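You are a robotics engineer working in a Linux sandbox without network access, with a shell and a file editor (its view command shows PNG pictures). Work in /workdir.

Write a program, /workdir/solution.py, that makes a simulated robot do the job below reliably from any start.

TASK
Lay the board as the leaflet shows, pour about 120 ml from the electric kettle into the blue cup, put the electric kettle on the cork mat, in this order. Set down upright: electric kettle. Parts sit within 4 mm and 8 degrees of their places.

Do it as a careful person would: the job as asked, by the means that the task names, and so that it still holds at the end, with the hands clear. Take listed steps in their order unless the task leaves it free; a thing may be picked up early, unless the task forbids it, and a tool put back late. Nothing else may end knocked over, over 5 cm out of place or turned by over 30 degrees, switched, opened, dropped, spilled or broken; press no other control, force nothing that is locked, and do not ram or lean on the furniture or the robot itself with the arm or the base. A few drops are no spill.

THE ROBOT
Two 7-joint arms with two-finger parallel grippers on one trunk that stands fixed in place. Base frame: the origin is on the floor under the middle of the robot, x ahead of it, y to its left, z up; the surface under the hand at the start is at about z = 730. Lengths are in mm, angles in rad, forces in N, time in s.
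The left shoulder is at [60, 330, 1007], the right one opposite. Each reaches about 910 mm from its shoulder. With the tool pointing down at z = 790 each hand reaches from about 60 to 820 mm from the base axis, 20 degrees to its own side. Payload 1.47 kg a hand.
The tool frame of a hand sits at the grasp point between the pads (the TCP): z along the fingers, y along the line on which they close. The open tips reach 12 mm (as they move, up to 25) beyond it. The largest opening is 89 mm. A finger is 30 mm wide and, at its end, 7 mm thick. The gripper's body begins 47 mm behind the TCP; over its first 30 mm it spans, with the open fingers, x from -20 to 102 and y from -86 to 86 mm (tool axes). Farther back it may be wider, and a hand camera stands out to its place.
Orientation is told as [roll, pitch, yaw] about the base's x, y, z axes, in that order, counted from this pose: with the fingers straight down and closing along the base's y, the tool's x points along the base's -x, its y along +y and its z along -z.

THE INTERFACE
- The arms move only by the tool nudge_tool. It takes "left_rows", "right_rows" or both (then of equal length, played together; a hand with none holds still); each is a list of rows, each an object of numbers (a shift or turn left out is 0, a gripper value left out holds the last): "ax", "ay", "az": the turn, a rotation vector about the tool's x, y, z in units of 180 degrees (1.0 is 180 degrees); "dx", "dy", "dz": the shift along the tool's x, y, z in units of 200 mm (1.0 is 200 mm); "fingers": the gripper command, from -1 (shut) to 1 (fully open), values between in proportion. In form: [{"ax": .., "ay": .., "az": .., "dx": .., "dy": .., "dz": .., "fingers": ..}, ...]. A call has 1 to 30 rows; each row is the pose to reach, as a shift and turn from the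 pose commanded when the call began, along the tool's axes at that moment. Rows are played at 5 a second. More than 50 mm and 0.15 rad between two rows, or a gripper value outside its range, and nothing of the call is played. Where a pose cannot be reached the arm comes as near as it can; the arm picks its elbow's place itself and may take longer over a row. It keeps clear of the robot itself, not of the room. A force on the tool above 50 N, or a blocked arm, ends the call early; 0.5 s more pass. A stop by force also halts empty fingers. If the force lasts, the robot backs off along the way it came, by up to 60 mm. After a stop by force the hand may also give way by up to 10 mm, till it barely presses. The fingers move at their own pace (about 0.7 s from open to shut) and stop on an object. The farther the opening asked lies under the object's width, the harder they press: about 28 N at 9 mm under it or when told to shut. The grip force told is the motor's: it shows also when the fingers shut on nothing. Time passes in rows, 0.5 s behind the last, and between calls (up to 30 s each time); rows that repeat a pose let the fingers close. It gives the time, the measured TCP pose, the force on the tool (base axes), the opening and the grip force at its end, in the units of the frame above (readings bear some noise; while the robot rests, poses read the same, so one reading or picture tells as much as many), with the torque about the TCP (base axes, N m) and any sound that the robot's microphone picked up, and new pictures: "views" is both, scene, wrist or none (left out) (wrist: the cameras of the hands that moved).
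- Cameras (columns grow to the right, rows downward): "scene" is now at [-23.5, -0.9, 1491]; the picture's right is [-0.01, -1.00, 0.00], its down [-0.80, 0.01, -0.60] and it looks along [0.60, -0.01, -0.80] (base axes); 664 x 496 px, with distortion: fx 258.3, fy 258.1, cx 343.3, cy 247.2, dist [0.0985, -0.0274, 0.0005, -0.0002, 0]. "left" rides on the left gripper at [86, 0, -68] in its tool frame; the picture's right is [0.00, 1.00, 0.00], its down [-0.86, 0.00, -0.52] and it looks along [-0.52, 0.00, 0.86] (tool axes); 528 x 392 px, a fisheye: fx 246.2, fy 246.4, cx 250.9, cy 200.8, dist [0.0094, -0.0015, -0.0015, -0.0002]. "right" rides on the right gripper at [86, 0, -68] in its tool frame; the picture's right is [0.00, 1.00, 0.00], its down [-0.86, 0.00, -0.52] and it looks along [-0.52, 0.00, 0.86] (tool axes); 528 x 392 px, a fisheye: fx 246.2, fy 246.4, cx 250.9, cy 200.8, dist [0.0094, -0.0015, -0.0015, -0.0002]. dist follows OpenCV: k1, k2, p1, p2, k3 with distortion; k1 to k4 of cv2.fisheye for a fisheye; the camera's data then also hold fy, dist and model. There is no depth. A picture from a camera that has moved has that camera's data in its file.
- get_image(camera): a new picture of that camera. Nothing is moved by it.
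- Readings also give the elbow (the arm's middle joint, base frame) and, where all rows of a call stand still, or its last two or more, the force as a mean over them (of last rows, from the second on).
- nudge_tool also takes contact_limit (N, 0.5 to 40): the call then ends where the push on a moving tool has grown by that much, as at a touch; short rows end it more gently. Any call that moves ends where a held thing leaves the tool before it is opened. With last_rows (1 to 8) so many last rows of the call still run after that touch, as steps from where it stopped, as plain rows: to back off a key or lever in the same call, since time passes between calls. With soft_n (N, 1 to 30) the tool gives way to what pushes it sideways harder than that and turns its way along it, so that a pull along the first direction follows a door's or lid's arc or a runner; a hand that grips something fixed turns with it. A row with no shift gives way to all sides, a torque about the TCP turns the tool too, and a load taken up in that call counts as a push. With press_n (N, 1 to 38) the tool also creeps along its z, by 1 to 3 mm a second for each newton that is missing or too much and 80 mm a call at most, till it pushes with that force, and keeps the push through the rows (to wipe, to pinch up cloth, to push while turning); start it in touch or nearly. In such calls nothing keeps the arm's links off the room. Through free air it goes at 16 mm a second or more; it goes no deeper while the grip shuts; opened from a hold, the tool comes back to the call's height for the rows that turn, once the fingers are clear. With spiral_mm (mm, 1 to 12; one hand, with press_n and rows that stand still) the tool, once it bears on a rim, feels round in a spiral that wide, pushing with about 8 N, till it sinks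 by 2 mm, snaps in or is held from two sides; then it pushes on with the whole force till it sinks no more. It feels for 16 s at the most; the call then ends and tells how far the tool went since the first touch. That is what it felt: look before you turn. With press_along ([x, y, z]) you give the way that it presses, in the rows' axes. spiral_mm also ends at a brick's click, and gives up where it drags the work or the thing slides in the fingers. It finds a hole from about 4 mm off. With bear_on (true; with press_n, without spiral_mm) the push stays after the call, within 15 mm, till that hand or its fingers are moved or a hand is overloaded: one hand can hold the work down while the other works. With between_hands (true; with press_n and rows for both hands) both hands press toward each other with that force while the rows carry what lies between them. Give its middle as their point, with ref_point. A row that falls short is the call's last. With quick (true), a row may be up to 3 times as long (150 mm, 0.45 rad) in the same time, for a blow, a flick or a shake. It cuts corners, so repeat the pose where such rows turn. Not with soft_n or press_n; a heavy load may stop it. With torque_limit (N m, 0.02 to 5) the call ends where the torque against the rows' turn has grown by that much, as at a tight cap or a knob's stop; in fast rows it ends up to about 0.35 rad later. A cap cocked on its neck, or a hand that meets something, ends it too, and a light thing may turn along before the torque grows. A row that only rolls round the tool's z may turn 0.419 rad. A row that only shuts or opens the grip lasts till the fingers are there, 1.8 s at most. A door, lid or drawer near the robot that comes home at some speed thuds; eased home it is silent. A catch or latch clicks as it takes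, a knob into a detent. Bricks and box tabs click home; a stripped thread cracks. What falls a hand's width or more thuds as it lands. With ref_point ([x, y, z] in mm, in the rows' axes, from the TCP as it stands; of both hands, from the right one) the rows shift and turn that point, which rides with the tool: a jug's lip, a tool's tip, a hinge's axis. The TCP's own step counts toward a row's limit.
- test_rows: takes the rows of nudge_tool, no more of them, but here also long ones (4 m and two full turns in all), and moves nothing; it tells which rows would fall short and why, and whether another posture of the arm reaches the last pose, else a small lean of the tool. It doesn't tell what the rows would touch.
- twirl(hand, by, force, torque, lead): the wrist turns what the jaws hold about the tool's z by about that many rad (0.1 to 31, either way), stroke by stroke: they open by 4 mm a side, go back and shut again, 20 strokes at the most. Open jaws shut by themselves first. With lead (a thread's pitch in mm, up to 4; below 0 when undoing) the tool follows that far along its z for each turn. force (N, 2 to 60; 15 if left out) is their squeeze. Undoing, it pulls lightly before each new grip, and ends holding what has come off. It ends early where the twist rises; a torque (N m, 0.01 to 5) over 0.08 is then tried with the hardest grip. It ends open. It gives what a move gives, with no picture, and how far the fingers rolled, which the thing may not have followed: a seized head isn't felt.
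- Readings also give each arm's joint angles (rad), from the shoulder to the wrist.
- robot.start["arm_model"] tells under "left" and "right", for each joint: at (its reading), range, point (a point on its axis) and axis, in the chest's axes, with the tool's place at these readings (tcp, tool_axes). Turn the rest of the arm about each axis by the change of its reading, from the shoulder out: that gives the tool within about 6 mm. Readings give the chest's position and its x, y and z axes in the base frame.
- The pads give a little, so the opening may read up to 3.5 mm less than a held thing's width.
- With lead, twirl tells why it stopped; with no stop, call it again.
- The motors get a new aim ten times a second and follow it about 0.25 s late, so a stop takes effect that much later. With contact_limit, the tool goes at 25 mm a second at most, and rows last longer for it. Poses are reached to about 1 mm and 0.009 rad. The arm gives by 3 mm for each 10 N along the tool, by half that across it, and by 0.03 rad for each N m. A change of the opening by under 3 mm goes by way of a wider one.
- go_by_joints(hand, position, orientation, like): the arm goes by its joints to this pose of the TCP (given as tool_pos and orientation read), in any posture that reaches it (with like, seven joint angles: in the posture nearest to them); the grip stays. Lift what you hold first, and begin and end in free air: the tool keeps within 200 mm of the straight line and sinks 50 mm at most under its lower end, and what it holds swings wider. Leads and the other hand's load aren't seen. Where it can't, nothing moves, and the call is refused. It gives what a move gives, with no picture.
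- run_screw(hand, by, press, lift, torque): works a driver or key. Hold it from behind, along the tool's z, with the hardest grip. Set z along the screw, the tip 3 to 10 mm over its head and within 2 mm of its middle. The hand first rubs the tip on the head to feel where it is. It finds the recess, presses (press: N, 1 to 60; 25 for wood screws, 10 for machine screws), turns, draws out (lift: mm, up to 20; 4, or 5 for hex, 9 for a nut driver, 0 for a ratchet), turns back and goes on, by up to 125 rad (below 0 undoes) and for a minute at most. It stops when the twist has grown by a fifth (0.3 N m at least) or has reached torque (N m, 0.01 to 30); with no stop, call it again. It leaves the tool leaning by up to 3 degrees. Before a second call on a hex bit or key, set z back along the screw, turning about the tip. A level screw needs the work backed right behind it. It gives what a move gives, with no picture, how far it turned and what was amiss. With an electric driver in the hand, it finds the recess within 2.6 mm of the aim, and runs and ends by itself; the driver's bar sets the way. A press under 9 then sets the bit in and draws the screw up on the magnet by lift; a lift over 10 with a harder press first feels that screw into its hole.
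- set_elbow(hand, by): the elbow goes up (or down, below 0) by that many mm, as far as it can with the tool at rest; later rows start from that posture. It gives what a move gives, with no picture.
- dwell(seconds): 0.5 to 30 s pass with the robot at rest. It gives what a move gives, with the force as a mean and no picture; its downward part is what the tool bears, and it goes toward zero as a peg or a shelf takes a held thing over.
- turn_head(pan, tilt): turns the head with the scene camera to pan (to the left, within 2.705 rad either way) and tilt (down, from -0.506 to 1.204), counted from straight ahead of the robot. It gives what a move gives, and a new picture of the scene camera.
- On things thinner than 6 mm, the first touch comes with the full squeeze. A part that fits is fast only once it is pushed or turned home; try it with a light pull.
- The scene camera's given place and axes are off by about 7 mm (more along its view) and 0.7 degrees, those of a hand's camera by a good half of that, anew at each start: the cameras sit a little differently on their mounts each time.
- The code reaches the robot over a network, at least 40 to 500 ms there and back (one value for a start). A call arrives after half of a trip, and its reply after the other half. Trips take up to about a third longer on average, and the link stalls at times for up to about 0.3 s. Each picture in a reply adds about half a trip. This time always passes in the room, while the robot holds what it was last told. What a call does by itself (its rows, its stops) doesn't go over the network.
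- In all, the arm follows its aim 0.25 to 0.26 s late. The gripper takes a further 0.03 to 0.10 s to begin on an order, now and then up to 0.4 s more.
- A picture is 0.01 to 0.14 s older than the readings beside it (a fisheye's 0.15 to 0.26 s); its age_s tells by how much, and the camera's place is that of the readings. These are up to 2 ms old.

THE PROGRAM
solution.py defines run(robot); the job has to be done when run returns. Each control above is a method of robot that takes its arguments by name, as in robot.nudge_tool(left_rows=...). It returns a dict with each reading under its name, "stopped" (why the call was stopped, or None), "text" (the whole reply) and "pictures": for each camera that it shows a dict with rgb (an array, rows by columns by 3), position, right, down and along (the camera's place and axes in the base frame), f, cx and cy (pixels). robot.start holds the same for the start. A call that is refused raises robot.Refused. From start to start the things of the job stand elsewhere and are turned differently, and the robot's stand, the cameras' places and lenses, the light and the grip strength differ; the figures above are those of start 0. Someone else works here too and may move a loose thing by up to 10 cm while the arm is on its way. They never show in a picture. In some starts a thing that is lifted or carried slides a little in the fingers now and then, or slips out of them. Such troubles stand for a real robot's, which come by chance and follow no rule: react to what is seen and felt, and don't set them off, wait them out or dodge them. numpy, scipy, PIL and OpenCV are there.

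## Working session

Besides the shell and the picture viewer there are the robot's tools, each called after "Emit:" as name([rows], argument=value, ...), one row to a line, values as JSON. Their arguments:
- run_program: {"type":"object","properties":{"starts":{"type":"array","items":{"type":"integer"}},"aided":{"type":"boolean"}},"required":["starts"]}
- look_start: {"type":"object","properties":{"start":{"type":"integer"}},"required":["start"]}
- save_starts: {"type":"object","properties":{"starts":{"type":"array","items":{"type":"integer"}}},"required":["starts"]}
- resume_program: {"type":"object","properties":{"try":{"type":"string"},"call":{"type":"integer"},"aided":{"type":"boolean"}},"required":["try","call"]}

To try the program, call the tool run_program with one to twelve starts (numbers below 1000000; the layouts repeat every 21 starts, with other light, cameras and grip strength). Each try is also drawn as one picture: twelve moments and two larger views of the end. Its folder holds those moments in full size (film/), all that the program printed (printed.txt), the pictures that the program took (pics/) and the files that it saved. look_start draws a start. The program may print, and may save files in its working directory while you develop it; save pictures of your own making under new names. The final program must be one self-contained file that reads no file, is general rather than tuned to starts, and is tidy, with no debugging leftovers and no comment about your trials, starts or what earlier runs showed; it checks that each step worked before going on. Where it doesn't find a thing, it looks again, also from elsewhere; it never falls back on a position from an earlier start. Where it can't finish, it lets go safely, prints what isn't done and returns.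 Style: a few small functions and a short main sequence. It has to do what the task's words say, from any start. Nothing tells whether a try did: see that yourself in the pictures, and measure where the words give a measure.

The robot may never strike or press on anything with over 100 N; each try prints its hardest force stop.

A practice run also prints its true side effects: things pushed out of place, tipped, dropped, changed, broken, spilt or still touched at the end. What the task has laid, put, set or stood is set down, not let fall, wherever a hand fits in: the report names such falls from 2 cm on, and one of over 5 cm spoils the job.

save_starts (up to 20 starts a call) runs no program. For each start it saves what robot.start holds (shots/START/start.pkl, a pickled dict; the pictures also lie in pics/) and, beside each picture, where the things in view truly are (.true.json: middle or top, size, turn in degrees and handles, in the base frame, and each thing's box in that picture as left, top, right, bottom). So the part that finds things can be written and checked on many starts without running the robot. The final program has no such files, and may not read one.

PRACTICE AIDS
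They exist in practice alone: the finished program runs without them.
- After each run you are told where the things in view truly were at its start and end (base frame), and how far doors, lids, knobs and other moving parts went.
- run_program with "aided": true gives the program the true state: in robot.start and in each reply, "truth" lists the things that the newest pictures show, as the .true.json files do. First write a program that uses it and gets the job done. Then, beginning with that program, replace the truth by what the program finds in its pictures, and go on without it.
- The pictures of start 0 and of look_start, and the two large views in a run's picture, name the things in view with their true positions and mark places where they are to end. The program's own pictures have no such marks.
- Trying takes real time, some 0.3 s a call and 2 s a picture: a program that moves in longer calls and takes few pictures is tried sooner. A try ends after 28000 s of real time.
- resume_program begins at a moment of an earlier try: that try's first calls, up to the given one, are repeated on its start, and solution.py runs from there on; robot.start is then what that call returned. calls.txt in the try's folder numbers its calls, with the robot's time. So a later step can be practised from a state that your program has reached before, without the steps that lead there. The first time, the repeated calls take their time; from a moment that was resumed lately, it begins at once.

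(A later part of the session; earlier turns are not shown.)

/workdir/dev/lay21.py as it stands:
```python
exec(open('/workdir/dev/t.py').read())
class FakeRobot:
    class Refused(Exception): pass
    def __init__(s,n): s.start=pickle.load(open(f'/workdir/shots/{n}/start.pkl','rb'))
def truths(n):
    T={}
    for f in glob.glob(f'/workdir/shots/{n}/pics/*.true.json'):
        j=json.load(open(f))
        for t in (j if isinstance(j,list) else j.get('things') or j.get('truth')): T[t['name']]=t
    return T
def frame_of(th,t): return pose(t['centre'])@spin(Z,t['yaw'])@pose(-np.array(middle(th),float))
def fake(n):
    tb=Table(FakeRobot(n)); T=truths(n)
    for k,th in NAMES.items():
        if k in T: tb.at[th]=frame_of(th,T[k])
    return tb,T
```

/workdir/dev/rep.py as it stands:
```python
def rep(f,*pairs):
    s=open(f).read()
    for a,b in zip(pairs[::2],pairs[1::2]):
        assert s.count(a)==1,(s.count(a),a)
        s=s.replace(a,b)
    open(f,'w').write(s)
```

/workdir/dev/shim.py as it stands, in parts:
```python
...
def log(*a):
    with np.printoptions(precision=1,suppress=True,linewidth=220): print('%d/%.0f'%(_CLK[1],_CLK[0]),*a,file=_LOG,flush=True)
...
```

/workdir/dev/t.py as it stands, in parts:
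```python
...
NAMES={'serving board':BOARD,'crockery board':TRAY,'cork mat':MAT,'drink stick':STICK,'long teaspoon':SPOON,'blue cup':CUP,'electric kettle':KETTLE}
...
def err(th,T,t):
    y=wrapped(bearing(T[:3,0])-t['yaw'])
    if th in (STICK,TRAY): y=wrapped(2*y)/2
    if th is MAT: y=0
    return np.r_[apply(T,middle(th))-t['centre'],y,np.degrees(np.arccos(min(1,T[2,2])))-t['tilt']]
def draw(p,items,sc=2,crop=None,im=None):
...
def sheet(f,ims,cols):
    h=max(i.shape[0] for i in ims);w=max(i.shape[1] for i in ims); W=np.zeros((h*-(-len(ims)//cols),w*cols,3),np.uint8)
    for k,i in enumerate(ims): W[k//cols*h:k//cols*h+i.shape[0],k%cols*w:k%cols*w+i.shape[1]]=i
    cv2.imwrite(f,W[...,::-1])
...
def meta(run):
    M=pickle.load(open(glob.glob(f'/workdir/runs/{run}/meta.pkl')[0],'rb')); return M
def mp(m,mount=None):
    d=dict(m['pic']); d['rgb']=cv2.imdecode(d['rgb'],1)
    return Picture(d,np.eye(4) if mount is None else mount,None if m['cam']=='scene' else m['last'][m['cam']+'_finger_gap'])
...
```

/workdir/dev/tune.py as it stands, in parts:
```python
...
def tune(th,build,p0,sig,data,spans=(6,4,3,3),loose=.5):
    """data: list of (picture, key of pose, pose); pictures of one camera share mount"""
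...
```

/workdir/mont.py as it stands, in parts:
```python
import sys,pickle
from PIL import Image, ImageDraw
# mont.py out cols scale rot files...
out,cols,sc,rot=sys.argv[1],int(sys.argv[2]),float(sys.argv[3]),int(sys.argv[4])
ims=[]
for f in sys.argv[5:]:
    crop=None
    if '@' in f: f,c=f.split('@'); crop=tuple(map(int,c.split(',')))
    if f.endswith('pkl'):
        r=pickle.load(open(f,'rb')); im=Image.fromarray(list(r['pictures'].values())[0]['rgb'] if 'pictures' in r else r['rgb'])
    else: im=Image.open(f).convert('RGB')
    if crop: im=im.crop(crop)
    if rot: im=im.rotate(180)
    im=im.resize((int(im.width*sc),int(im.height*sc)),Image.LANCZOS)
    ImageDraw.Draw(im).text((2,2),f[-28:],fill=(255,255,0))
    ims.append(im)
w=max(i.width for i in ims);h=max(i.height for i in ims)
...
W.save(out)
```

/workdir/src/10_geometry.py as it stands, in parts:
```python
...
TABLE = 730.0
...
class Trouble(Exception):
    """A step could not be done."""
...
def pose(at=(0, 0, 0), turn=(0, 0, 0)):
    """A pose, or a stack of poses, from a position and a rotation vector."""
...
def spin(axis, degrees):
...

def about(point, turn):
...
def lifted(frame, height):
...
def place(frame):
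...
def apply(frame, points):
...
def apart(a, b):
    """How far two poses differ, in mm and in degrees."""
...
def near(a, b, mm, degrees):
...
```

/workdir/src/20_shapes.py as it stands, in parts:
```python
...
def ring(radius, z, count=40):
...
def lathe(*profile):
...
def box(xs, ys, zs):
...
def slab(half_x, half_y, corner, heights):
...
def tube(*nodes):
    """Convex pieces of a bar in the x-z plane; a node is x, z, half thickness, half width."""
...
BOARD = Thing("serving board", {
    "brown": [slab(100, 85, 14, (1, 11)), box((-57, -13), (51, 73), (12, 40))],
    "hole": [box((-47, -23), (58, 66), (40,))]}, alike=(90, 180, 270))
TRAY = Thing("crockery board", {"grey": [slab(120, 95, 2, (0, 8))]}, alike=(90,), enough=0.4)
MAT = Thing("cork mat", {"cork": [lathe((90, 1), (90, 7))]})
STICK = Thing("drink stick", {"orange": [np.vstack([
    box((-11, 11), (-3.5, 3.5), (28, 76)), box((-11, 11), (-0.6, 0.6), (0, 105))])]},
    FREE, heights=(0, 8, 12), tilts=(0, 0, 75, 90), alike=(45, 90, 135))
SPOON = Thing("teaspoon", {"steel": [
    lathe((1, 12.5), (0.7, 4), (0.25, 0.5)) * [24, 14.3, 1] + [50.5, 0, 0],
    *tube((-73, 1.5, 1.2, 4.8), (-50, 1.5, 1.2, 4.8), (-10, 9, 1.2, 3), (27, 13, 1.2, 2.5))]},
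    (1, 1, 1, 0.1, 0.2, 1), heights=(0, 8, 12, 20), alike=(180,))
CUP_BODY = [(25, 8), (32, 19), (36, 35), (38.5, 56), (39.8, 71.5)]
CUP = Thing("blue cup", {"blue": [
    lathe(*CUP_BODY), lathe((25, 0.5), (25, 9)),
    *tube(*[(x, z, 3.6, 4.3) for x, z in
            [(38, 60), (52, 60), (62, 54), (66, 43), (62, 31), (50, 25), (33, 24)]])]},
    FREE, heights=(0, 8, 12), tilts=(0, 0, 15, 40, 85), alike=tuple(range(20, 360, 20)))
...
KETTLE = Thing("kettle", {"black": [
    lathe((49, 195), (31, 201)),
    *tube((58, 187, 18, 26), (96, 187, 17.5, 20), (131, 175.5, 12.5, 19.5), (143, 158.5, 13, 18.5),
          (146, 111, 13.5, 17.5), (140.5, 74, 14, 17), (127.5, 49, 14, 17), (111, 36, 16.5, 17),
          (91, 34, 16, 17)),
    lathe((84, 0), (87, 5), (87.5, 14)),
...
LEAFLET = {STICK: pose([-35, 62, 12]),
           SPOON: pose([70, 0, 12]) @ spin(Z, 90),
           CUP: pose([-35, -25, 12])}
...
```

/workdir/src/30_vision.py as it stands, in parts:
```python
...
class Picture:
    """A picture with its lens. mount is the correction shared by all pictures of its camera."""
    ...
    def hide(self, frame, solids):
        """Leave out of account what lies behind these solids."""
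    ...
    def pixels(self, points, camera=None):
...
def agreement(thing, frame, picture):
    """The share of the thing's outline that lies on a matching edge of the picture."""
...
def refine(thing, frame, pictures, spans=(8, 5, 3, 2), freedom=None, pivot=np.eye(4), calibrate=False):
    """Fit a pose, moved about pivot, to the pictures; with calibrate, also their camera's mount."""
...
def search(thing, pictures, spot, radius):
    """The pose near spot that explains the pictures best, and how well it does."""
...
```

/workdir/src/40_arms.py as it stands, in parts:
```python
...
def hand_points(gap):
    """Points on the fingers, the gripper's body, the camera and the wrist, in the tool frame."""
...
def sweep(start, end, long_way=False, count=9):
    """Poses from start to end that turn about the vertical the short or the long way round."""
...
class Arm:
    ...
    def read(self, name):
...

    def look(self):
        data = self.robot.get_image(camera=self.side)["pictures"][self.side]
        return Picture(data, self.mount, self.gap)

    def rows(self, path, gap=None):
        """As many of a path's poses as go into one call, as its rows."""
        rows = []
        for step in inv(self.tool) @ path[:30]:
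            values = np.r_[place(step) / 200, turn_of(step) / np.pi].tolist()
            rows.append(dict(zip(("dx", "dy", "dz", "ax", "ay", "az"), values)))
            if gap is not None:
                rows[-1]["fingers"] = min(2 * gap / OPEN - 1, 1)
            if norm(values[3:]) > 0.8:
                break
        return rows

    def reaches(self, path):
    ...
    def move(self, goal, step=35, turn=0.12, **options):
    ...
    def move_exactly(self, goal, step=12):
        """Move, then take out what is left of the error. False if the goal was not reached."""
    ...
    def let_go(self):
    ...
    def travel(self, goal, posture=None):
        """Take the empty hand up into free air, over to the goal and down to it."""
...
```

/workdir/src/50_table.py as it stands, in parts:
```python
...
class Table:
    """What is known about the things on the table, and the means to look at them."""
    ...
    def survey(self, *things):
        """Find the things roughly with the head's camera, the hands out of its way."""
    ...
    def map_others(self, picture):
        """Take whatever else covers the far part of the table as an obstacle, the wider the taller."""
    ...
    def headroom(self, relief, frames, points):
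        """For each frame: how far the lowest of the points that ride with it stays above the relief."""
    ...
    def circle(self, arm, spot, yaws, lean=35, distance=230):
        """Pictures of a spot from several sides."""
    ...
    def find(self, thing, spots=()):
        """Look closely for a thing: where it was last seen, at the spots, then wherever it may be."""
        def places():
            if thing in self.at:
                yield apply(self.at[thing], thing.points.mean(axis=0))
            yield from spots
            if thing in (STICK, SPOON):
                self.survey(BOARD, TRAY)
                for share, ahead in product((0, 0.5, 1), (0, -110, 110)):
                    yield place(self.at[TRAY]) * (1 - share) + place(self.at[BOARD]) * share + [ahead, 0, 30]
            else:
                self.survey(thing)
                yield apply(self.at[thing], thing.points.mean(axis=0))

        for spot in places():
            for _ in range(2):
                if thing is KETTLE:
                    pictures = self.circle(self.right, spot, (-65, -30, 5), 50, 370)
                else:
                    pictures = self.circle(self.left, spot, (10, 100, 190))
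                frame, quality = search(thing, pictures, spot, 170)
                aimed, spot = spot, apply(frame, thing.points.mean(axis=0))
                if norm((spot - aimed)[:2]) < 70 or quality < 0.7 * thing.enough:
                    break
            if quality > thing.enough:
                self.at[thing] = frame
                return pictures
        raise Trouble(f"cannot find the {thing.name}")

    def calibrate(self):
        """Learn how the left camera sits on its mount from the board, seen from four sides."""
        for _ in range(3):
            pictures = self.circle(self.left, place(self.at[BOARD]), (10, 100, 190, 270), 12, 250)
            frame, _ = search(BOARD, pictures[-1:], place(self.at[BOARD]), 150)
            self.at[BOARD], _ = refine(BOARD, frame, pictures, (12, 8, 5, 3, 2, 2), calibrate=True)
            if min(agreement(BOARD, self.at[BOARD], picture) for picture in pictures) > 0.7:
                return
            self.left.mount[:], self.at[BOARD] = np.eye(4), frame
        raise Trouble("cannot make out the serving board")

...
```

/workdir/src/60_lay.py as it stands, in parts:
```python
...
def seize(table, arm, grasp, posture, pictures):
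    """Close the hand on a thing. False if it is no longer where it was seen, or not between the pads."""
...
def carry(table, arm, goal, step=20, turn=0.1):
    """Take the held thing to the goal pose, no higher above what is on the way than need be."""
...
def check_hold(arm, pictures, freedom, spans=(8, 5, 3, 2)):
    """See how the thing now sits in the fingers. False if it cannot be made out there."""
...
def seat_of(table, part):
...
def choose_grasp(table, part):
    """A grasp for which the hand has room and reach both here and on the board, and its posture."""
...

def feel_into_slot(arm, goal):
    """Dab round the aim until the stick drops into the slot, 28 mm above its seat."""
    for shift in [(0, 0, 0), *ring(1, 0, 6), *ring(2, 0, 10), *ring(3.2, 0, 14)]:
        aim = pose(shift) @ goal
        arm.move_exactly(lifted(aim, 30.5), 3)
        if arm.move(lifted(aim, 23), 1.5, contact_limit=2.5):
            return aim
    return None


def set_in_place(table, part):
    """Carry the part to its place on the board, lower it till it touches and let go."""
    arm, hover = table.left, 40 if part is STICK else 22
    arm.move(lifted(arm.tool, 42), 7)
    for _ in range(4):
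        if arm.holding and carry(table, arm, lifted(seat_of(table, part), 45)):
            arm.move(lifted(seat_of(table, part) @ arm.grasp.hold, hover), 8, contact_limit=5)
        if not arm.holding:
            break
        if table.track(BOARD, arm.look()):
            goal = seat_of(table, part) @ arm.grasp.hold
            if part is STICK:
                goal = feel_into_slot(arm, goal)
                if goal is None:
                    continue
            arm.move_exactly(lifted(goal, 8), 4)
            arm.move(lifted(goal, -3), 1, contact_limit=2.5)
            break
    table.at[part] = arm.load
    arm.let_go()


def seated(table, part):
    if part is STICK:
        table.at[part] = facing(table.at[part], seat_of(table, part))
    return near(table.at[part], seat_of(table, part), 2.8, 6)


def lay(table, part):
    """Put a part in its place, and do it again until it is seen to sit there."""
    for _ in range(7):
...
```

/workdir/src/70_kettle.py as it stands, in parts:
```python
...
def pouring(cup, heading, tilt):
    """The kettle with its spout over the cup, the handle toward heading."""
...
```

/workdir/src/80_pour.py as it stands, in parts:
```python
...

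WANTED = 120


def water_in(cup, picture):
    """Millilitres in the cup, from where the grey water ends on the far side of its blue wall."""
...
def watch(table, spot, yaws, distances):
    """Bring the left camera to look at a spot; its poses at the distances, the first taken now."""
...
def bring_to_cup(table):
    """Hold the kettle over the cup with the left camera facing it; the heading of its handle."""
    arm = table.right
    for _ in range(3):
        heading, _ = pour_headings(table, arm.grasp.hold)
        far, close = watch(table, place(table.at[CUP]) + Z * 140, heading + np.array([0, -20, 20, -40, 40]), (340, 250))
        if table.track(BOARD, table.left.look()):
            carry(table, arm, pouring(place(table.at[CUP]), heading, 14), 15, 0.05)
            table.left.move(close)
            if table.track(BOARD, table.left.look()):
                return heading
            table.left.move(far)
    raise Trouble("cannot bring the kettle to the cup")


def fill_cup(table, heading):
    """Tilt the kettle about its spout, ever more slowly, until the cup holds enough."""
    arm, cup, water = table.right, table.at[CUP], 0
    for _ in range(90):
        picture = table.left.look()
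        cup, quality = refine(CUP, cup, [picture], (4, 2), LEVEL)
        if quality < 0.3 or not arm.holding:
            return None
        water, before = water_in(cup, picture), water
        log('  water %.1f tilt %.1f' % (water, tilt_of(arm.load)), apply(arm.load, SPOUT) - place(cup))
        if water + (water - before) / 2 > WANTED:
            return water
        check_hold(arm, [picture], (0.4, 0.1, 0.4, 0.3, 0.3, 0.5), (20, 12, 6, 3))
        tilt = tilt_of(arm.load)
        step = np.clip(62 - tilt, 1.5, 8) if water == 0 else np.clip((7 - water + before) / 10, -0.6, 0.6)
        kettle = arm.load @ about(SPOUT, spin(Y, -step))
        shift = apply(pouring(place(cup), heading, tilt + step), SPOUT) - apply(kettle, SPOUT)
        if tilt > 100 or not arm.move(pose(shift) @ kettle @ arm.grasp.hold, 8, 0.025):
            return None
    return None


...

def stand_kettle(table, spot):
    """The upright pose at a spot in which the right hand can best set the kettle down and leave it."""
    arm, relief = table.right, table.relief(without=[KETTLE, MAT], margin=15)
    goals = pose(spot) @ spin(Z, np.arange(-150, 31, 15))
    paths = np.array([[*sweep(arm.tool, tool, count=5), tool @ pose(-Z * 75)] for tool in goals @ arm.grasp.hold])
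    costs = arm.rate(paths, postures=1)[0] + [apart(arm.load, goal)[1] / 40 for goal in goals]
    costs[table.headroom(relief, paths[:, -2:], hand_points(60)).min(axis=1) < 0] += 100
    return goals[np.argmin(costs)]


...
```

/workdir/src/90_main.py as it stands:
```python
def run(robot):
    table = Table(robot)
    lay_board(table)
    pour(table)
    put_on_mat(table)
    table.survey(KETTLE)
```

```bash
cd /workdir && python3 - <<'E'
exec(open('dev/rep.py').read())
rep('src/20_shapes.py','slab(100, 85, 14, (1, 11)), box((-57, -13), (51, 73), (12, 40))','slab(100.3, 85.2, 15.5, (2, 11)), box((-56.7, -13), (51.3, 72.5), (12, 40))')
E
cat > /tmp/a.py <<'E'
exec(open('/workdir/dev/tune.py').read())
def gather(th,name,runs,rad=110):
    data=[]
    for r in runs:
        M=meta(r); mount=np.eye(4)
        for i,m in enumerate(M):
            t=m['truth'].get(name)
            if t and m['cam']=='left' and ('circle' in m['where'] or 'seize' in m['where']) and t['tilt']<1:
                B=frame_of(th,t); p=mp(m,mount)
                B[2,3]=TABLE+min(th.heights,key=lambda h:abs(TABLE+h-B[2,3]))
                if norm(p.pixels(place(B))-[250,170])<rad: data.append((p,(r,tuple(t['centre'])),B))
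        print(r,len(data))
    return data
R=('014_start7','014_start2','014_start10')
data=gather(SPOON,'long teaspoon',R)
def build(p): return [lathe((1,p[0]),(0.7,p[1]),(0.25,0.5))*[p[2],p[3],1]+[p[4],0,0], *tube((p[5],p[6],1.2,p[7]),(-50,p[8],1.2,p[9]),(-10,p[10],1.2,p[11]),(27,p[12],1.2,p[13]))]
p,P=tune(SPOON,build,[12.5,4,24,14.3,50.5,-73,1.5,4.8,1.5,4.8,9,3,13,2.5],1.5,data,spans=(5,3,2,2))
print(p)
sheet('/tmp/a.png',[draw(pic,[(SPOON,P[k])],2,360) for pic,k,_ in data[::5]][:8],4)
data=gather(CUP,'blue cup',R)
def build(p): return [lathe((p[0],8),(p[1],19),(p[2],35),(p[3],56),(p[4],p[5])), lathe((p[6],.5),(p[6],9)), *tube(*[(x,z,p[7],p[8]) for x,z in p[9:].reshape(-1,2)])]
p,P=tune(CUP,build,[25,32,36,38.5,39.8,71.5,25,3.6,4.3,38,60,52,60,62,54,66,43,62,31,50,25,33,24],1.5,data,spans=(5,3,2,2))
print(p)
sheet('/tmp/b.png',[draw(pic,[(CUP,P[k])],2,360) for pic,k,_ in data[::3]][:8],4)
E
time python3 /tmp/a.py; python3 mont.py /tmp/c.png 1 1 0 /tmp/a.png /tmp/b.png
```

```text
014_start7 16
014_start2 37
014_start10 59
5 0.7711864406779662
3 0.8011864406779662
2 0.8
2 0.8010169491525425
[(array([-1.4,  2.1,  1.8]), array([-0.12,  0.06,  0.23])), (array([1.3, 0.9, 4. ]), array([-0.07, -0.13, -0.1 ])), (array([-0.1, -3.6, -3. ]), array([0.28, 0.85, 0.56]))]
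[0.92 0.81 0.68 0.93 0.81 0.93 0.8  0.74 0.77 0.73 0.91 0.8  0.82 0.89 0.79 0.93 0.86 0.76 0.46 0.91 0.77 0.87 0.7  0.74 0.78 0.75 0.93 0.89 0.79 0.8  0.87 0.82 0.76 0.83 0.87 0.87 0.75 0.87 0.78
 0.65 0.64 0.78 0.82 0.86 0.74 0.78 0.78 0.62 0.92 0.61 0.81 0.86 0.76 0.92 0.56 0.85 0.91 0.92 0.78]
[ 10.1    4.12  24.41  14.34  49.95 -72.92   1.6    4.47   1.02   4.74   8.99   2.93  14.69   2.08]
014_start7 13
014_start2 21
014_start10 24
5 0.7849999999999998
3 0.8058333333333333
2 0.8033333333333333
2 0.8045833333333333
[(array([-1.6,  1.5,  3.7]), array([-0.22,  0.15,  0.08])), (array([-0.6, -0.1,  4.7]), array([-0.31,  0.33, -0.31])), (array([ 2.7, -4.2, -4.3]), array([0.26, 0.26, 0.24]))]
[0.89 0.9  0.68 0.46 0.92 0.9  0.94 0.65 0.81 0.76 0.86 0.83 0.79 0.89 0.84 0.79 0.79 0.71 0.84 0.85 0.74 0.91 0.8  0.76]
[24.96 32.95 36.35 38.41 40.07 71.24 26.75  3.57  4.09 38.08 61.26 52.09 60.25 62.21 54.2  65.61 43.43 61.13 32.21 49.78 26.01 32.95 24.51]
real	0m34.825s
user	0m39.810s
sys	0m0.997s
```

View /tmp/c.png

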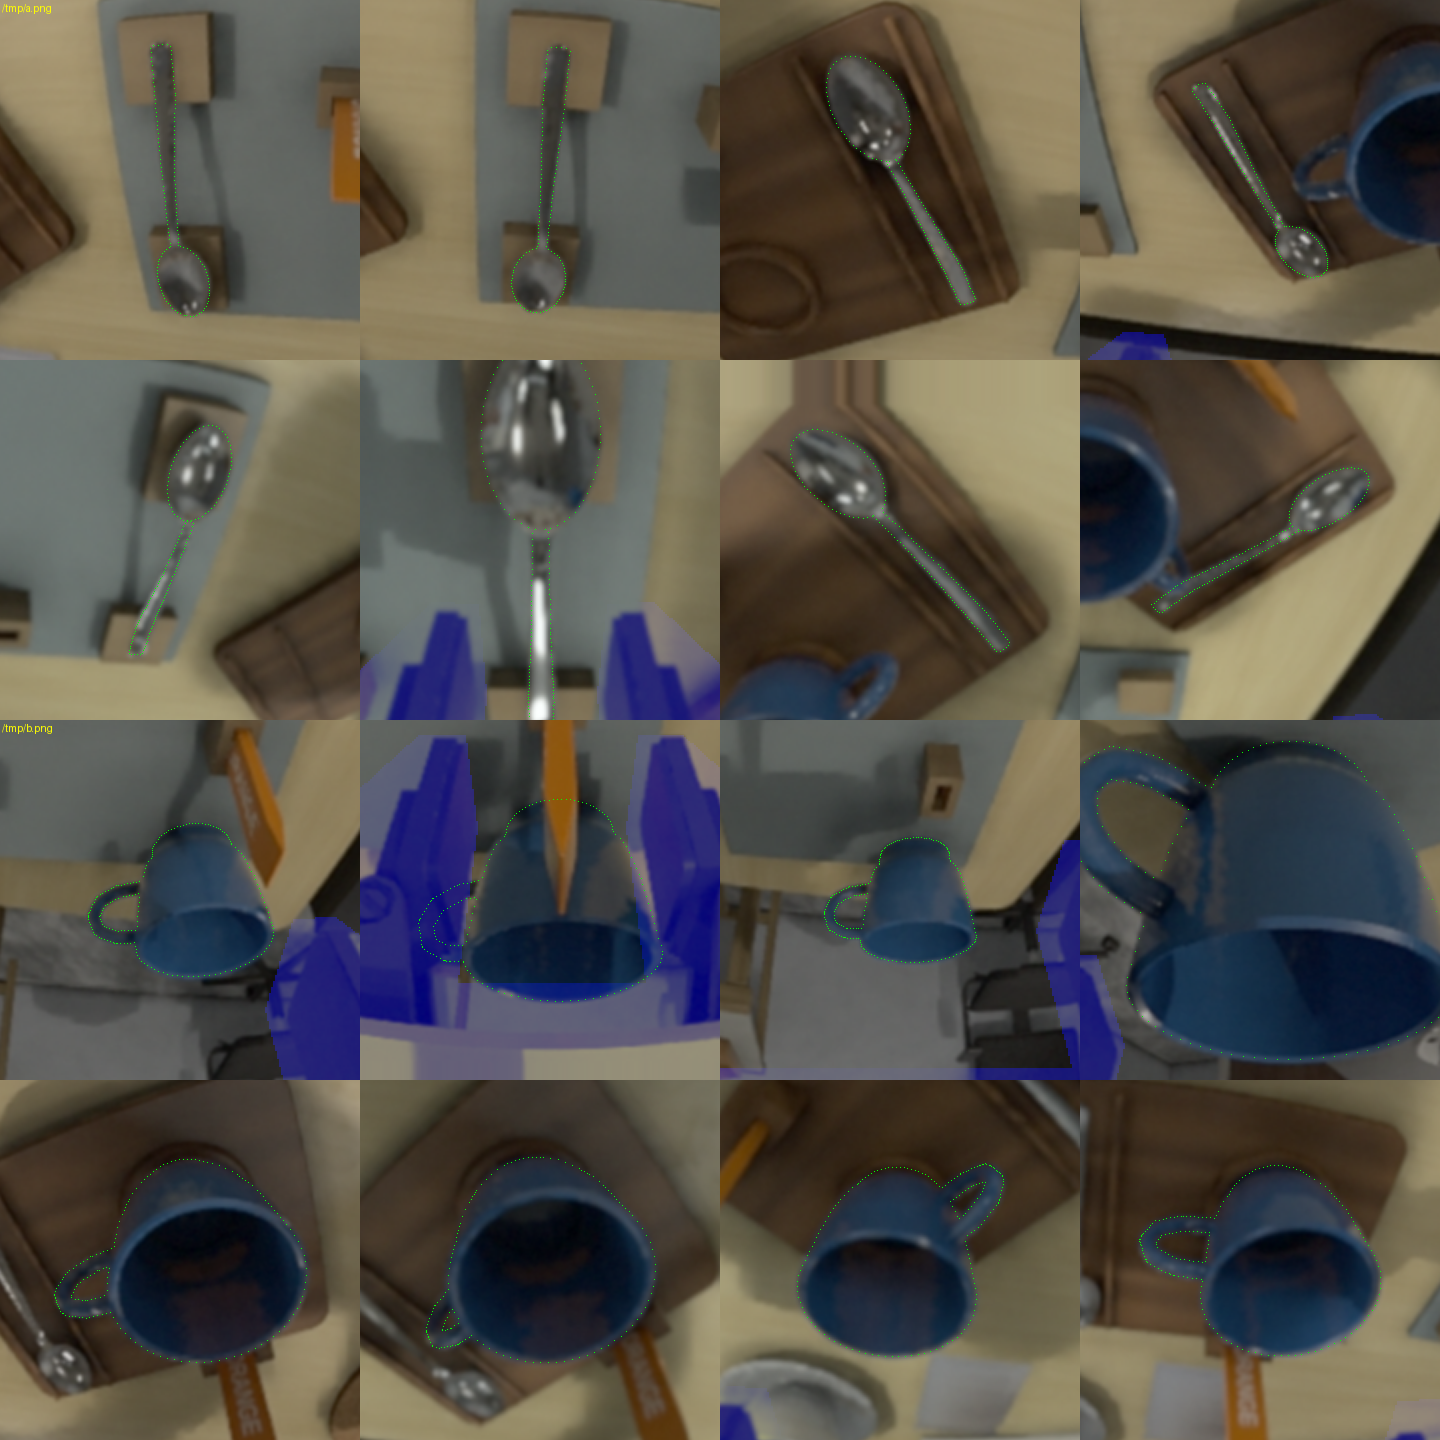

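```bash
cd /workdir && python3 - <<'E'
exec(open('dev/rep.py').read())
rep('src/20_shapes.py','lathe((1, 12.5), (0.7, 4), (0.25, 0.5)) * [24, 14.3, 1] + [50.5, 0, 0]','lathe((1, 10.3), (0.7, 4), (0.25, 0.5)) * [24.4, 14.3, 1] + [50, 0, 0]',
'(-73, 1.5, 1.2, 4.8), (-50, 1.5, 1.2, 4.8), (-10, 9, 1.2, 3), (27, 13, 1.2, 2.5)','(-73, 1.5, 1.2, 4.5), (-50, 1.2, 1.2, 4.7), (-10, 9, 1.2, 3), (27, 14.3, 1.2, 2.1)',
'[(25, 8), (32, 19), (36, 35), (38.5, 56), (39.8, 71.5)]','[(25, 8), (33, 19), (36.3, 35), (38.4, 56), (40, 71.3)]',
'lathe((25, 0.5), (25, 9))','lathe((26.5, 0.5), (26.5, 9))',
'(x, z, 3.6, 4.3)','(x, z, 3.6, 4.1)','[(38, 60), (52, 60), (62, 54), (66, 43), (62, 31), (50, 25), (33, 24)]','[(38, 61), (52, 60), (62, 54), (65.6, 43), (61, 32), (50, 26), (33, 24.5)]')
E
grep -E '^(13[4-9]|14[0-5])/' runs/014_start2/log.txt | cut -c1-220;  for r in 7 2 10; do grep -E 'water' runs/014_start$r/log.txt | awk '{printf "%s:%s@%s ",$1,$3,$5}'; echo; done
```

```text
134/224   refine blue cup pic 30 q 0.58 [-1.3 -0.5 -0.1 -0.1 -1.1] seize<lay<lay_board
134/224   settle blue cup pic 30 q 0.61 [ 0.4 -0.2  0.4  0.6  0.2] seize<lay<lay_board
135/226 . nu l [499.8 315.4 824. ] F [-0.4  0.1  0. ] T [0.01, 0.02, -0.02] g 88.9 0.1 seize<lay<lay_board  
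136/228 . nu l [495.3 314.3 801.9] F [ 0.4 -0.2  1.4] T [-0.01, 0.02, 0.0] g 88.9 0.2 seize<lay<lay_board  
137/229 . nu l [493.5 313.  801. ] F [-1.   0.4 -0.8] T [0.03, 0.0, 0.02] g 88.9 0.1 move_exactly<seize<lay<lay_board  
138/230 . nu l [494.  313.3 801.2] F [-0.4  0.6 -0.4] T [-0.01, 0.01, 0.03] g 88.9 0.0 move_exactly<seize<lay<lay_board  
139/230 . nu l [494.3 312.2 798.7] F [-0.5 -0.2 -0.2] T [0.0, -0.04, 0.0] g 88.9 0.0 move_exactly<seize<lay<lay_board  
140/232 . nu l [494.5 312.2 799. ] F [ 0.4 -0.5 -0.8] T [0.02, 0.01, 0.04] g 79.8 28.0 grip<seize<lay<lay_board  
141/234 . nu l [493.5 311.9 840.9] F [-0.8  0.1 -2.1] T [-0.02, 0.0, 0.02] g 79.8 27.7 set_in_place<lay<lay_board  
142/237 ! nu l [458.3 176.1 844.5] F [-1.3 -0.8  0.2] T [0.08, -0.02, -0.03] g 0.0 22.7 carry<set_in_place<lay<lay_board row 11 (left hand): the held thing left the tool; the commanded pose is now the 
143/239 . nu l [459.4 178.3 844.3] F [-0.3 -0.1  0. ] T [0.0, 0.04, -0.01] g 88.6 0.0 grip<let_go<set_in_place<lay<lay_board  
144/241 . nu l [472.3 174.1 917.7] F [-0.3 -0.3 -0.2] T [-0.01, 0.04, 0.01] g 88.6 0.1 let_go<set_in_place<lay<lay_board  
145/242 . nu l [470.4 173.5 950.3] F [-0.4 -0.5 -0.1] T [0.0, 0.01, 0.02] g 88.6 0.0 travel<circle<find<lay<lay_board  
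316/328:0.0@13.9 318/513:0.0@23.9 320/515:0.0@32.0 322/518:0.0@40.1 324/520:0.0@45.7 326/523:0.0@49.0 328/525:0.0@51.4 330/528:0.0@57.1 332/530:0.0@62.1 334/532:0.0@63.3 336/534:0.0@63.7 338/535:0.0@65.3 340/537:0.0@66.4 342/539:0.0@68.1 344/541:0.0@69.0 346/543:0.0@71.1 348/544:0.0@71.1 350/546:0.0@73.9 352/548:0.0@74.9 354/550:0.0@77.0 356/551:39.4@79.5 358/552:37.9@79.2 360/554:51.1@79.6 362/556:63.7@78.8 364/557:63.7@79.2 366/558:66.9@78.3 368/560:69.4@79.3 370/561:75.3@80.0 372/563:78.7@79.8 374/564:84.8@80.2 376/566:94.5@80.3 378/567:98.1@80.9 380/569:103.5@80.0 382/570:107.1@81.1 384/572:111.7@81.1 386/573:114.4@80.9 388/574:115.3@81.7 390/576:130.4@81.6 393/585:125.62066514840696@ 
421/492:0.0@14.1 423/662:0.0@17.1 425/664:0.0@24.4 427/666:0.0@31.6 429/668:0.0@40.5 431/671:0.0@47.8 433/673:0.0@50.6 435/675:0.0@57.2 437/677:0.0@62.2 439/678:0.0@64.3 441/680:0.0@64.9 443/681:0.0@65.8 445/682:0.0@66.3 447/684:0.0@67.4 449/685:0.0@68.6 451/687:0.0@69.4 453/688:0.0@69.0 455/690:0.0@71.9 457/691:0.0@73.3 459/693:0.0@76.2 461/694:25.7@78.2 463/695:43.7@80.0 465/697:56.5@79.6 467/698:60.5@79.7 469/699:61.3@79.5 471/700:64.5@79.8 473/702:70.2@79.9 475/703:73.6@80.4 477/705:84.8@80.7 479/706:91.8@80.2 481/708:104.4@80.3 483/709:96.3@80.4 485/710:95.4@79.8 487/711:93.6@80.9 489/712:104.4@81.5 491/714:107.1@81.1 493/715:112.6@81.6 495/716:118.1@82.1 498/724:112.5758917996365@ 
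348/357:0.0@14.0 350/523:0.0@21.2 352/525:0.0@28.7 354/528:0.0@37.2 356/530:0.0@44.5 358/532:0.0@52.8 360/535:0.0@51.5 362/537:0.0@58.7 364/539:0.0@62.3 366/540:0.0@63.3 368/542:0.0@65.8 370/543:0.0@66.3 372/545:0.0@67.7 374/546:0.0@68.8 376/547:0.0@70.7 378/549:0.0@71.4 380/550:0.0@73.2 382/552:0.0@75.3 384/553:0.0@76.7 386/554:25.1@77.9 388/555:53.4@78.6 390/556:49.6@78.0 392/558:58.9@77.6 394/559:63.7@78.2 396/560:66.9@77.8 398/561:70.2@78.1 400/562:77.0@79.8 402/564:83.1@79.3 404/565:91.8@79.3 406/566:97.2@78.7 408/567:96.3@79.0 410/568:106.2@80.4 412/569:112.6@79.4 414/570:116.3@80.1 416/572:121.9@80.4 419/580:117.19853017293286@ 
```

```bash
cd /workdir && ls runs/014_start2 | head; cat runs/014_start2/printed.txt | cut -c1-400 | head -20; python3 - <<'E'
exec(open('/workdir/dev/lay21.py').read())
for n in range(21):
    tb,T=fake(n)
    print(n,*[(k.split()[0][:5],*np.int32(T[k]['centre'][:2]).tolist(),round(T[k]['yaw'])) for k in ('crockery board','blue cup','serving board','cork mat','electric kettle') if k in T], [ (k[:9],*np.int32(T[k]['centre'][:2]).tolist()) for k in T if k not in NAMES] if n<2 else '')
E
```

```text
calls.txt
film
film.png
log.txt
meta.pkl
pics
printed.txt
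solution.py
0 ('crock', 451, 254, -101) ('blue', 560, 329, 48) ('servi', 466, -33, 116) ('cork', 467, -287, 84) ('elect', 730, -495, -6) []
1 ('crock', 393, 316, -90) ('blue', 547, 304, -91) ('servi', 448, 48, -88) ('cork', 379, -207, 73) ('elect', 672, -479, -119) [('cup', 664, -117)]
2 ('crock', 387, 199, -83) ('blue', 476, 299, -124) ('servi', 354, -79, 144) ('cork', 349, -404, 67) ('elect', 684, -465, -50) 
3 ('crock', 427, 304, -77) ('blue', 604, 304, 57) ('servi', 490, 9, 99) ('cork', 452, -306, 151) ('elect', 791, -350, 105) 
4 ('crock', 425, 202, -91) ('blue', 504, 302, 150) ('servi', 393, -37, -174) ('cork', 420, -324, -52) ('elect', 706, -466, -4) 
5 ('crock', 327, 245, -74) ('blue', 359, 324, 148) ('servi', 399, -81, 167) ('cork', 461, -377, 22) ('elect', 769, -395, -101) 
6 ('crock', 377, 371, -90) ('blue', 485, 459, -93) ('servi', 411, 57, -177) ('cork', 457, -323, 53) ('elect', 765, -399, 70) 
7 ('crock', 361, 290, -85) ('blue', 314, 394, 20) ('servi', 395, 11, 122) ('cork', 312, -258, -17) ('elect', 601, -349, -85) 
8 ('crock', 401, 359, -90) ('blue', 551, 412, 75) ('servi', 407, 96, -167) ('cork', 445, -201, -59) ('elect', 726, -322, 71) 
9 ('crock', 331, 299, -92) ('blue', 383, 408, -157) ('servi', 367, -1, -156) ('cork', 370, -283, -61) ('elect', 658, -373, 29) 
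10 ('crock', 427, 264, -93) ('blue', 533, 275, -155) ('servi', 450, -29, -89) ('cork', 387, -272, -157) ('elect', 693, -430, -87) 
11 ('crock', 406, 249, -97) ('blue', 492, 328, 137) ('servi', 380, -33, -101) ('cork', 359, -389, 135) ('elect', 628, -527, -89) 
12 ('blue', 420, 421, 79) ('servi', 448, 51, -176) ('cork', 420, -311, -79) ('elect', 697, -329, 73) 
13 ('crock', 380, 368, -94) ('blue', 484, 438, -22) ('servi', 367, 74, 146) ('cork', 424, -289, -11) ('elect', 746, -236, -96) 
14 ('crock', 455, 222, -90) ('blue', 534, 287, -59) ('servi', 435, -82, 69) ('cork', 470, -364, -164) ('elect', 796, -433, -39) 
15 ('crock', 318, 303, -86) ('blue', 459, 376, -13) ('servi', 350, 26, -24) ('cork', 409, -296, -18) ('elect', 727, -433, -88) 
16 ('crock', 336, 319, -94) ('blue', 383, 413, -33) ('servi', 395, 59, -23) ('cork', 478, -235, 91) ('elect', 761, -254, 76) 
17 ('crock', 418, 294, -86) ('blue', 427, 422, -35) ('servi', 399, -24, 30) ('cork', 510, -318, 23) ('elect', 793, -455, 13) 
18 ('crock', 427, 359, -115) ('blue', 544, 348, -156) ('servi', 416, 68, -170) ('cork', 497, -259, 101) ('elect', 807, -301, 42) 
19 ('crock', 330, 295, -99) ('blue', 508, 331, 73) ('servi', 365, -17, -72) ('cork', 393, -299, -175) ('elect', 713, -418, 108) 
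20 ('crock', 518, 390, -82) ('blue', 519, 476, 7) ('servi', 475, 102, 16) ('cork', 446, -206, 18) ('elect', 714, -260, 70) 
```

```bash
cd /workdir && cat >> dev/lay21.py <<'E'
def calib(M):
    """mount of the left camera as the program would find it"""
    mount=np.eye(4); ms=[m for m in M if 'calibrate' in m['where']][-4:]
    refine(BOARD,frame_of(BOARD,ms[0]['truth']['serving board']),[mp(m,mount) for m in ms],(12,8,5,3,2,2),calibrate=True); return mount
E
cat > /tmp/a.py <<'E'
exec(open('/workdir/dev/lay21.py').read())
N={v:k for k,v in NAMES.items()}
np.set_printoptions(precision=1)
for r in ('014_start7','014_start2','014_start10'):
    M=meta(r); mount=calib(M); I=[i for i,m in enumerate(M) if m['cam']=='left' and 'circle<find' in m['where']]
    for i in I[::3]:
        ps=[mp(m,mount) for m in M[i:i+3]]; T=M[i+2]['truth']; B=frame_of(BOARD,T['serving board'])
        if max(norm(p.pixels(place(B))-[250,170]) for p in ps)>140: continue
        B,q=refine(BOARD,B,ps); print(r,i,'board %.2f'%q,err(BOARD,B,T['serving board'])[[0,1,3]],end=' ')
        for part,seat in LEAFLET.items():
            f,q=refine(part,B@seat,ps); print('|',part.name[-5:],'%.2f'%q,np.array(apart(f,B@seat)),err(part,f,T[N[part]]) if q>.3 else '',end=' ')
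        print()
E
python3 /tmp/a.py
```

```text
014_start7 11 board 0.74 [-0.4  0.2 -0.2] | stick 0.67 [0.8 3.6] [-0.9 -0.8  1.   3.3  0.6] | spoon 0.08 [12.3 10. ]  | e cup 0.02 [11.5  8.8]  
014_start7 23 board 0.71 [-0.1  0.2 -0.2] | stick 0.63 [ 3.4 13.2] [ 1.2  1.2  2.  13.   0.8] | spoon 0.85 [1.4 2.3] [-0.1 -0.   1.4  0.1  2.3] | e cup 0.00 [1.8 2.5]  
014_start7 32 board 0.57 [ 0.3 -0.1 -0. ] | stick 0.67 [1.3 2.4] [-0.1 -0.6  0.2 -2.3  0.8] | spoon 0.88 [2.8 1. ] [ 0.8 -0.4  2.4  0.1  1. ] | e cup 0.83 [0.8 0.9] [-0.1 -0.4  0.7  0.1  0.4] 
014_start2 11 board 0.69 [ 1.1 -0.7 -0.7] | stick 0.69 [0.6 1. ] [-0.6 -0.4  0.9 -0.1  0.8] | spoon 0.00 [0. 0.]  | e cup 0.00 [0. 0.]  
014_start2 23 board 0.72 [-0.5 -1.  -1. ] | stick 0.72 [1.4 2. ] [-1.7  0.2  1.6  0.9  0.8] | spoon 0.86 [2.9 2.4] [-0.3 -0.3  2.5 -0.2  2.3] | e cup 0.00 [0.4 0.1]  
014_start2 40 board 0.57 [-0.1 -0.5 -0.7] | stick 0.66 [2.  0.9] [-1.   1.1  0.8 -1.1  0.7] | spoon 0.82 [3.2 2.5] [ 0.4  0.1  2.4 -0.2  2.5] | e cup 0.81 [3.4 1.2] [-1.3 -0.   1.2 -0.3  1. ] 
014_start2 46 board 0.56 [-0.1 -0.  -0.9] | stick 0.67 [2.4 2.3] [-1.5  0.7  1.6 -2.9  1.2] | spoon 0.83 [3.6 1.9] [ 0.4  0.4  3.  -0.2  1.8] | e cup 0.78 [4.5 1.1] [-1.2 -0.2  1.4 -1.1  1.1] 
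014_start10 11 board 0.74 [ 1.1 -0.5  0.7] | stick 0.72 [0.5 0.7] [-0.  -0.2  0.8  1.3  0.4] | spoon 0.04 [5.9 1.5]  | e cup 0.02 [13.5  9.7]  
014_start10 23 board 0.72 [-0.4 -0.3  0.7] | stick 0.50 [1.  0.9] [-1.5  0.  -0.3 -0.2  0.1] | spoon 0.84 [2.2 1.7] [-0.1 -0.5 -1.6  0.7  1.7] | e cup 0.06 [11.3 26.1]  
014_start10 29 board 0.71 [ 0.1 -0.1  0.6] | stick 0.48 [0.9 0.4] [-1.5 -0.2 -0.   0.9  0.2] | spoon 0.87 [2.8 2.2] [-0.2 -0.7  2.9  0.8  2.2] | e cup 0.05 [11.2 27. ]  
014_start10 41 board 0.63 [ 0.9 -0.2  0.7] | stick 0.59 [5.1 3.8] [ 1.9  0.1  0.9 -1.3  3.3] | spoon 0.87 [1.7 2.4] [ 1.  -1.   0.9  1.1  2.3] | e cup 0.83 [1.7 1.4] [-0.5 -1.3  1.3  0.1  1.3] 
```

```bash
cd /workdir && python3 - <<'E'
exec(open('dev/rep.py').read())
s=open('src/50_table.py').read()
a=s.index('    def calibrate')
s=s[:a]+'''    def circle_board(self):
        return self.circle(self.left, place(self.at[BOARD]) + Z * 15, (10, 100, 190, 270), 18, 245)

    def calibrate(self):
        """Learn how the left camera sits on its mount from the board, seen from four sides."""
        for _ in range(3):
            pictures = self.circle_board()
            frame, _ = search(BOARD, pictures[-1:], place(self.at[BOARD]), 150)
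            self.at[BOARD], _ = refine(BOARD, frame, pictures, (12, 8, 5, 3, 2, 2), calibrate=True)
            if min(agreement(BOARD, self.at[BOARD], picture) for picture in pictures) > 0.7:
                return
            self.left.mount[:], self.at[BOARD] = np.eye(4), frame
        raise Trouble("cannot make out the serving board")

    def track(self, thing, pictures):
        """Update the board, with the parts on it, or the mat. True if it is still about where it was."""
        before = self.at[thing]
        frame, quality = refine(thing, before, pictures)
        if quality < 0.4:
            frame, quality = max((frame, quality + 0.1), search(thing, pictures[-1:], place(before), 130),
                                 key=lambda fit: fit[1])
            if thing is BOARD and frame[:3, 0] @ before[:3, 0] < 0:
                frame, quality = refine(thing, frame @ spin(Z, 180), pictures[-1:])
        if quality < 0.35:
            self.survey(thing)
            frame = before if near(self.at[thing], before, 25, 181) else self.at[thing]
        if len(pictures) == 1 and near(frame, before, 3, 1.5):
            frame = before
        for part, seat in LEAFLET.items():
            if thing is BOARD and part in self.at and near(self.at[part], before @ seat, 30, 181):
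                self.at[part] = frame @ inv(before) @ self.at[part]
        self.at[thing] = frame
        return near(frame, before, 15, 181)
'''
open('src/50_table.py','w').write(s)
rep('src/50_table.py','''    def look(self):
        return Picture(self.robot.get_image(camera="scene")["pictures"]["scene"], self.mount)

''','','norm((spot - aimed)[:2]) < 70','norm((spot - aimed)[:2]) < 105')
rep('src/40_arms.py','''    def rows(self, path, gap=None):''','''    def unloaded(self, picture):
        """The picture without the thing in this hand."""
        picture.hide(self.load, self.grasp.thing.solids)
        return picture

    def rows(self, path, gap=None):''')
s=open('src/60_lay.py').read()
a=s.index('def feel_into_slot')
s=s[:a]+'''def feel_into_slot(arm, goal):
    """Dab round the aim until the stick drops into the slot, 28 mm above its seat."""
    for shift in [(0, 0, 0), *ring(1, 0, 6), *ring(2, 0, 10), *ring(3.2, 0, 14)]:
        aim = pose(shift) @ goal
        arm.move_exactly(lifted(aim, 30.5), 3)
        if arm.move(lifted(aim, 23), 1.5, contact_limit=2.5):
            return aim
    return None


def set_in_place(table, part):
    """Carry the part to its place on the board, lower it till it touches and let go."""
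    arm, hover = table.left, 40 if part is STICK else 22
    arm.look()
    arm.move(lifted(arm.tool, 42), 7)
    for _ in range(4):
        if arm.holding and carry(table, arm, lifted(seat_of(table, part), 45)):
            arm.move(lifted(seat_of(table, part) @ arm.grasp.hold, hover), 8, contact_limit=5)
        if not arm.holding:
            break
        if table.track(BOARD, [arm.unloaded(arm.look())]):
            goal = seat_of(table, part) @ arm.grasp.hold
            if part is STICK:
                goal = feel_into_slot(arm, goal)
                if goal is None:
                    continue
            arm.move_exactly(lifted(goal, 8), 4)
            arm.move(lifted(goal, -3), 1, contact_limit=2.5)
            break
    table.at[part] = arm.load
    arm.let_go()


def facing(stick, wanted):
    """Of the poses in which the stick looks the same, the one turned most like wanted."""
    flips = [about(Z * 52.5, spin(axis, 180)) for axis in (X * 0, X, Y, Z)]
    return max((stick @ flip for flip in flips), key=lambda frame: 3 * frame[2, 2] + frame[:3, 0] @ wanted[:3, 0])


# How far off a part may seem, in mm across the board and in degrees. The slot and the ring do the rest.
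LEEWAY = {STICK: (6, 20), SPOON: (2.8, 6), CUP: (3.5, 5)}


def first_misplaced(table, leniency=1):
    """Look the board over: the first part of the leaflet that does not sit in its place, if any."""
    for _ in range(3):
        pictures = table.circle_board()
        if table.track(BOARD, pictures):
            break
    for part in LEAFLET:
        seat = seat_of(table, part)
        frame, quality = refine(part, seat, pictures)
        off = apply(frame, part.middle * Z) - apply(seat, part.middle * Z)
        errors = norm(off * [1, 1, 0.4]), apart(frame, seat)[1]
        log('  seated?', part.name, off, np.array(errors))
        if quality < 0.3 or any(np.divide(errors, LEEWAY[part]) > leniency):
            return part
        table.at[part] = frame
    return None


def lay(table, part):
    """Lay this part and those after it, again and again until all are seen to sit in their places."""
    for _ in range(14):
        if part is None:
            return
        pictures = table.find(part, [place(table.at[TRAY]) + Z * 40])
        if part is STICK:
            table.at[part] = facing(table.at[part], seat_of(table, part))
        if seize(table, table.left, *choose_grasp(table, part), pictures):
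            set_in_place(table, part)
            part = first_misplaced(table)
    raise Trouble(f"the {part.name} does not sit in its place")


def lay_board(table):
    table.map_others(table.survey(BOARD, TRAY, CUP, MAT, KETTLE))
    table.calibrate()
    lay(table, STICK)


'''
open('src/60_lay.py','w').write(s)
s=open('src/80_pour.py').read()
a=s.index('def stand_kettle')
s=s[:a]+'''# ---------------------------------------------------------------- setting the kettle down

def standing(table, spot):
    """The upright pose at a spot in which the right hand can set the kettle down and leave it."""
    arm, relief = table.right, table.relief(without=[KETTLE, MAT], margin=15)
    for goal in pose(spot) @ spin(Z, [-45, -30, -60, -15, -75, 0, -90]):
        tool = goal @ arm.grasp.hold
        path = [*sweep(arm.tool, lifted(tool, 100)), tool, tool @ pose(-Z * 75)]
        if table.headroom(relief, path[-2:], hand_points(60)).min() > 0 and arm.reaches(path):
            return goal
    raise Trouble("the arm cannot reach to set the kettle down")


def lower_kettle(arm, goal):
    """Lower the kettle onto its goal. True once the hand no longer bears its weight."""
    arm.move(lifted(goal, 25) @ arm.grasp.hold, 5, 0.03, contact_limit=10)
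    for _ in range(3):
        if arm.read("force")[2] < -3:
            arm.move(lifted(arm.tool, -40), 2, contact_limit=float(1 - arm.read("force")[2]))
    return arm.read("force")[2] > -4


def put_on_mat(table):
    """Stand the kettle on the mat, watching both until they touch."""
    def mat_stays():
        picture = table.left.look()
        check_hold(arm, [picture], SWAY, (20, 12, 6, 3))
        return table.track(MAT, [arm.unloaded(picture)])

    arm = table.right
    for _ in range(5):
        goal = standing(table, place(table.at[MAT]) + Z * 8)
        arrived = carry(table, arm, lifted(goal, 70), 15, 0.05)
        watch(table, place(goal) + Z * 80, (-80, -60, -100, -40), (400,))
        if arrived and mat_stays():
            goal[:2, 3] = place(table.at[MAT])[:2]
            if lower_kettle(arm, goal) and mat_stays() and near(arm.load, goal, 25, 181):
                table.at[KETTLE] = arm.load
                arm.let_go()
                return
        arm.move(lifted(arm.tool, 60), 5)
        table.left.travel(table.left.aside)
    raise Trouble("the kettle does not stand on the mat")


'''
open('src/80_pour.py','w').write(s)
rep('src/80_pour.py','WANTED = 120\n','WANTED = 120\nSWAY = (0.4, 0.1, 0.4, 0.3, 0.3, 0.5)\n','check_hold(arm, [picture], (0.4, 0.1, 0.4, 0.3, 0.3, 0.5), (20, 12, 6, 3))','check_hold(arm, [picture], SWAY, (20, 12, 6, 3))',
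'''        if table.track(BOARD, table.left.look()):
            carry(table, arm, pouring(place(table.at[CUP]), heading, 14), 15, 0.05)
            table.left.move(close)
            if table.track(BOARD, table.left.look()):''','''        if table.track(BOARD, [table.left.look()]) and carry(table, arm, pouring(place(table.at[CUP]), heading, 14), 15, 0.05):
            table.left.move(close)
            if table.track(BOARD, [arm.unloaded(table.left.look())]):''',
'''    arm, cup, water = table.right, table.at[CUP], 0
''','''    arm, cup, readings = table.right, seat_of(table, CUP), [0, 0]
''','''        water, before = water_in(cup, picture), water
''','''        readings.append(water_in(cup, picture))
        water, before = readings[-1], readings[-2]
''','if water + (water - before) / 2 > WANTED:','if np.mean(readings[-3:]) > WANTED - 2 or water > WANTED + 15:')
open('src/90_main.py','w').write('''# ---------------------------------------------------------------- the job

def look_over(table):
    """See that the board is still as it was laid and that the kettle still stands on the mat."""
    table.survey(KETTLE)
    lay(table, first_misplaced(table, leniency=1.8))
    if not near(table.at[KETTLE], table.at[MAT], 60, 181):
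        raise Trouble("the kettle is not on the mat")


def put_back(table, arm):
    """Set down what the hand holds where it was taken from."""
    thing = arm.grasp.thing
    goal = standing(table, place(table.at[MAT]) + Z * 8) if thing is KETTLE else table.at[thing]
    carry(table, arm, lifted(goal, 45), 15, 0.05)
    arm.move(lifted(arm.tool, -300), 3, contact_limit=10 if thing is KETTLE else 3)
    arm.let_go()


STEPS = {"lay the board": lay_board, "pour the water": pour,
         "put the kettle on the mat": put_on_mat, "check the result": look_over}


def run(robot):
    table, to_do = Table(robot), list(STEPS)
    try:
        while to_do:
            STEPS[to_do[0]](table)
            to_do.pop(0)
    except (Trouble, robot.Refused) as trouble:
        print(f"Stopped, as {trouble}. Not done: {', '.join(to_do)}.")
    for arm in (table.left, table.right):
        if arm.holding:
            put_back(table, arm)
        arm.travel(arm.aside)
''')
E
./build.sh dev; python3 - <<'E'
exec(open('/workdir/dev/t.py').read())
print(meta('014_start7')[-1]['truth']['blue cup'])
E
```

```text
1282 solution.py
{'name': 'blue cup', 'centre': [427.0, 8.0, 778.0], 'size': [110.0, 80.0, 72.0], 'yaw': 121.0, 'tilt': 0, 'foot_top_z': [742.0, 814.0]}
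```

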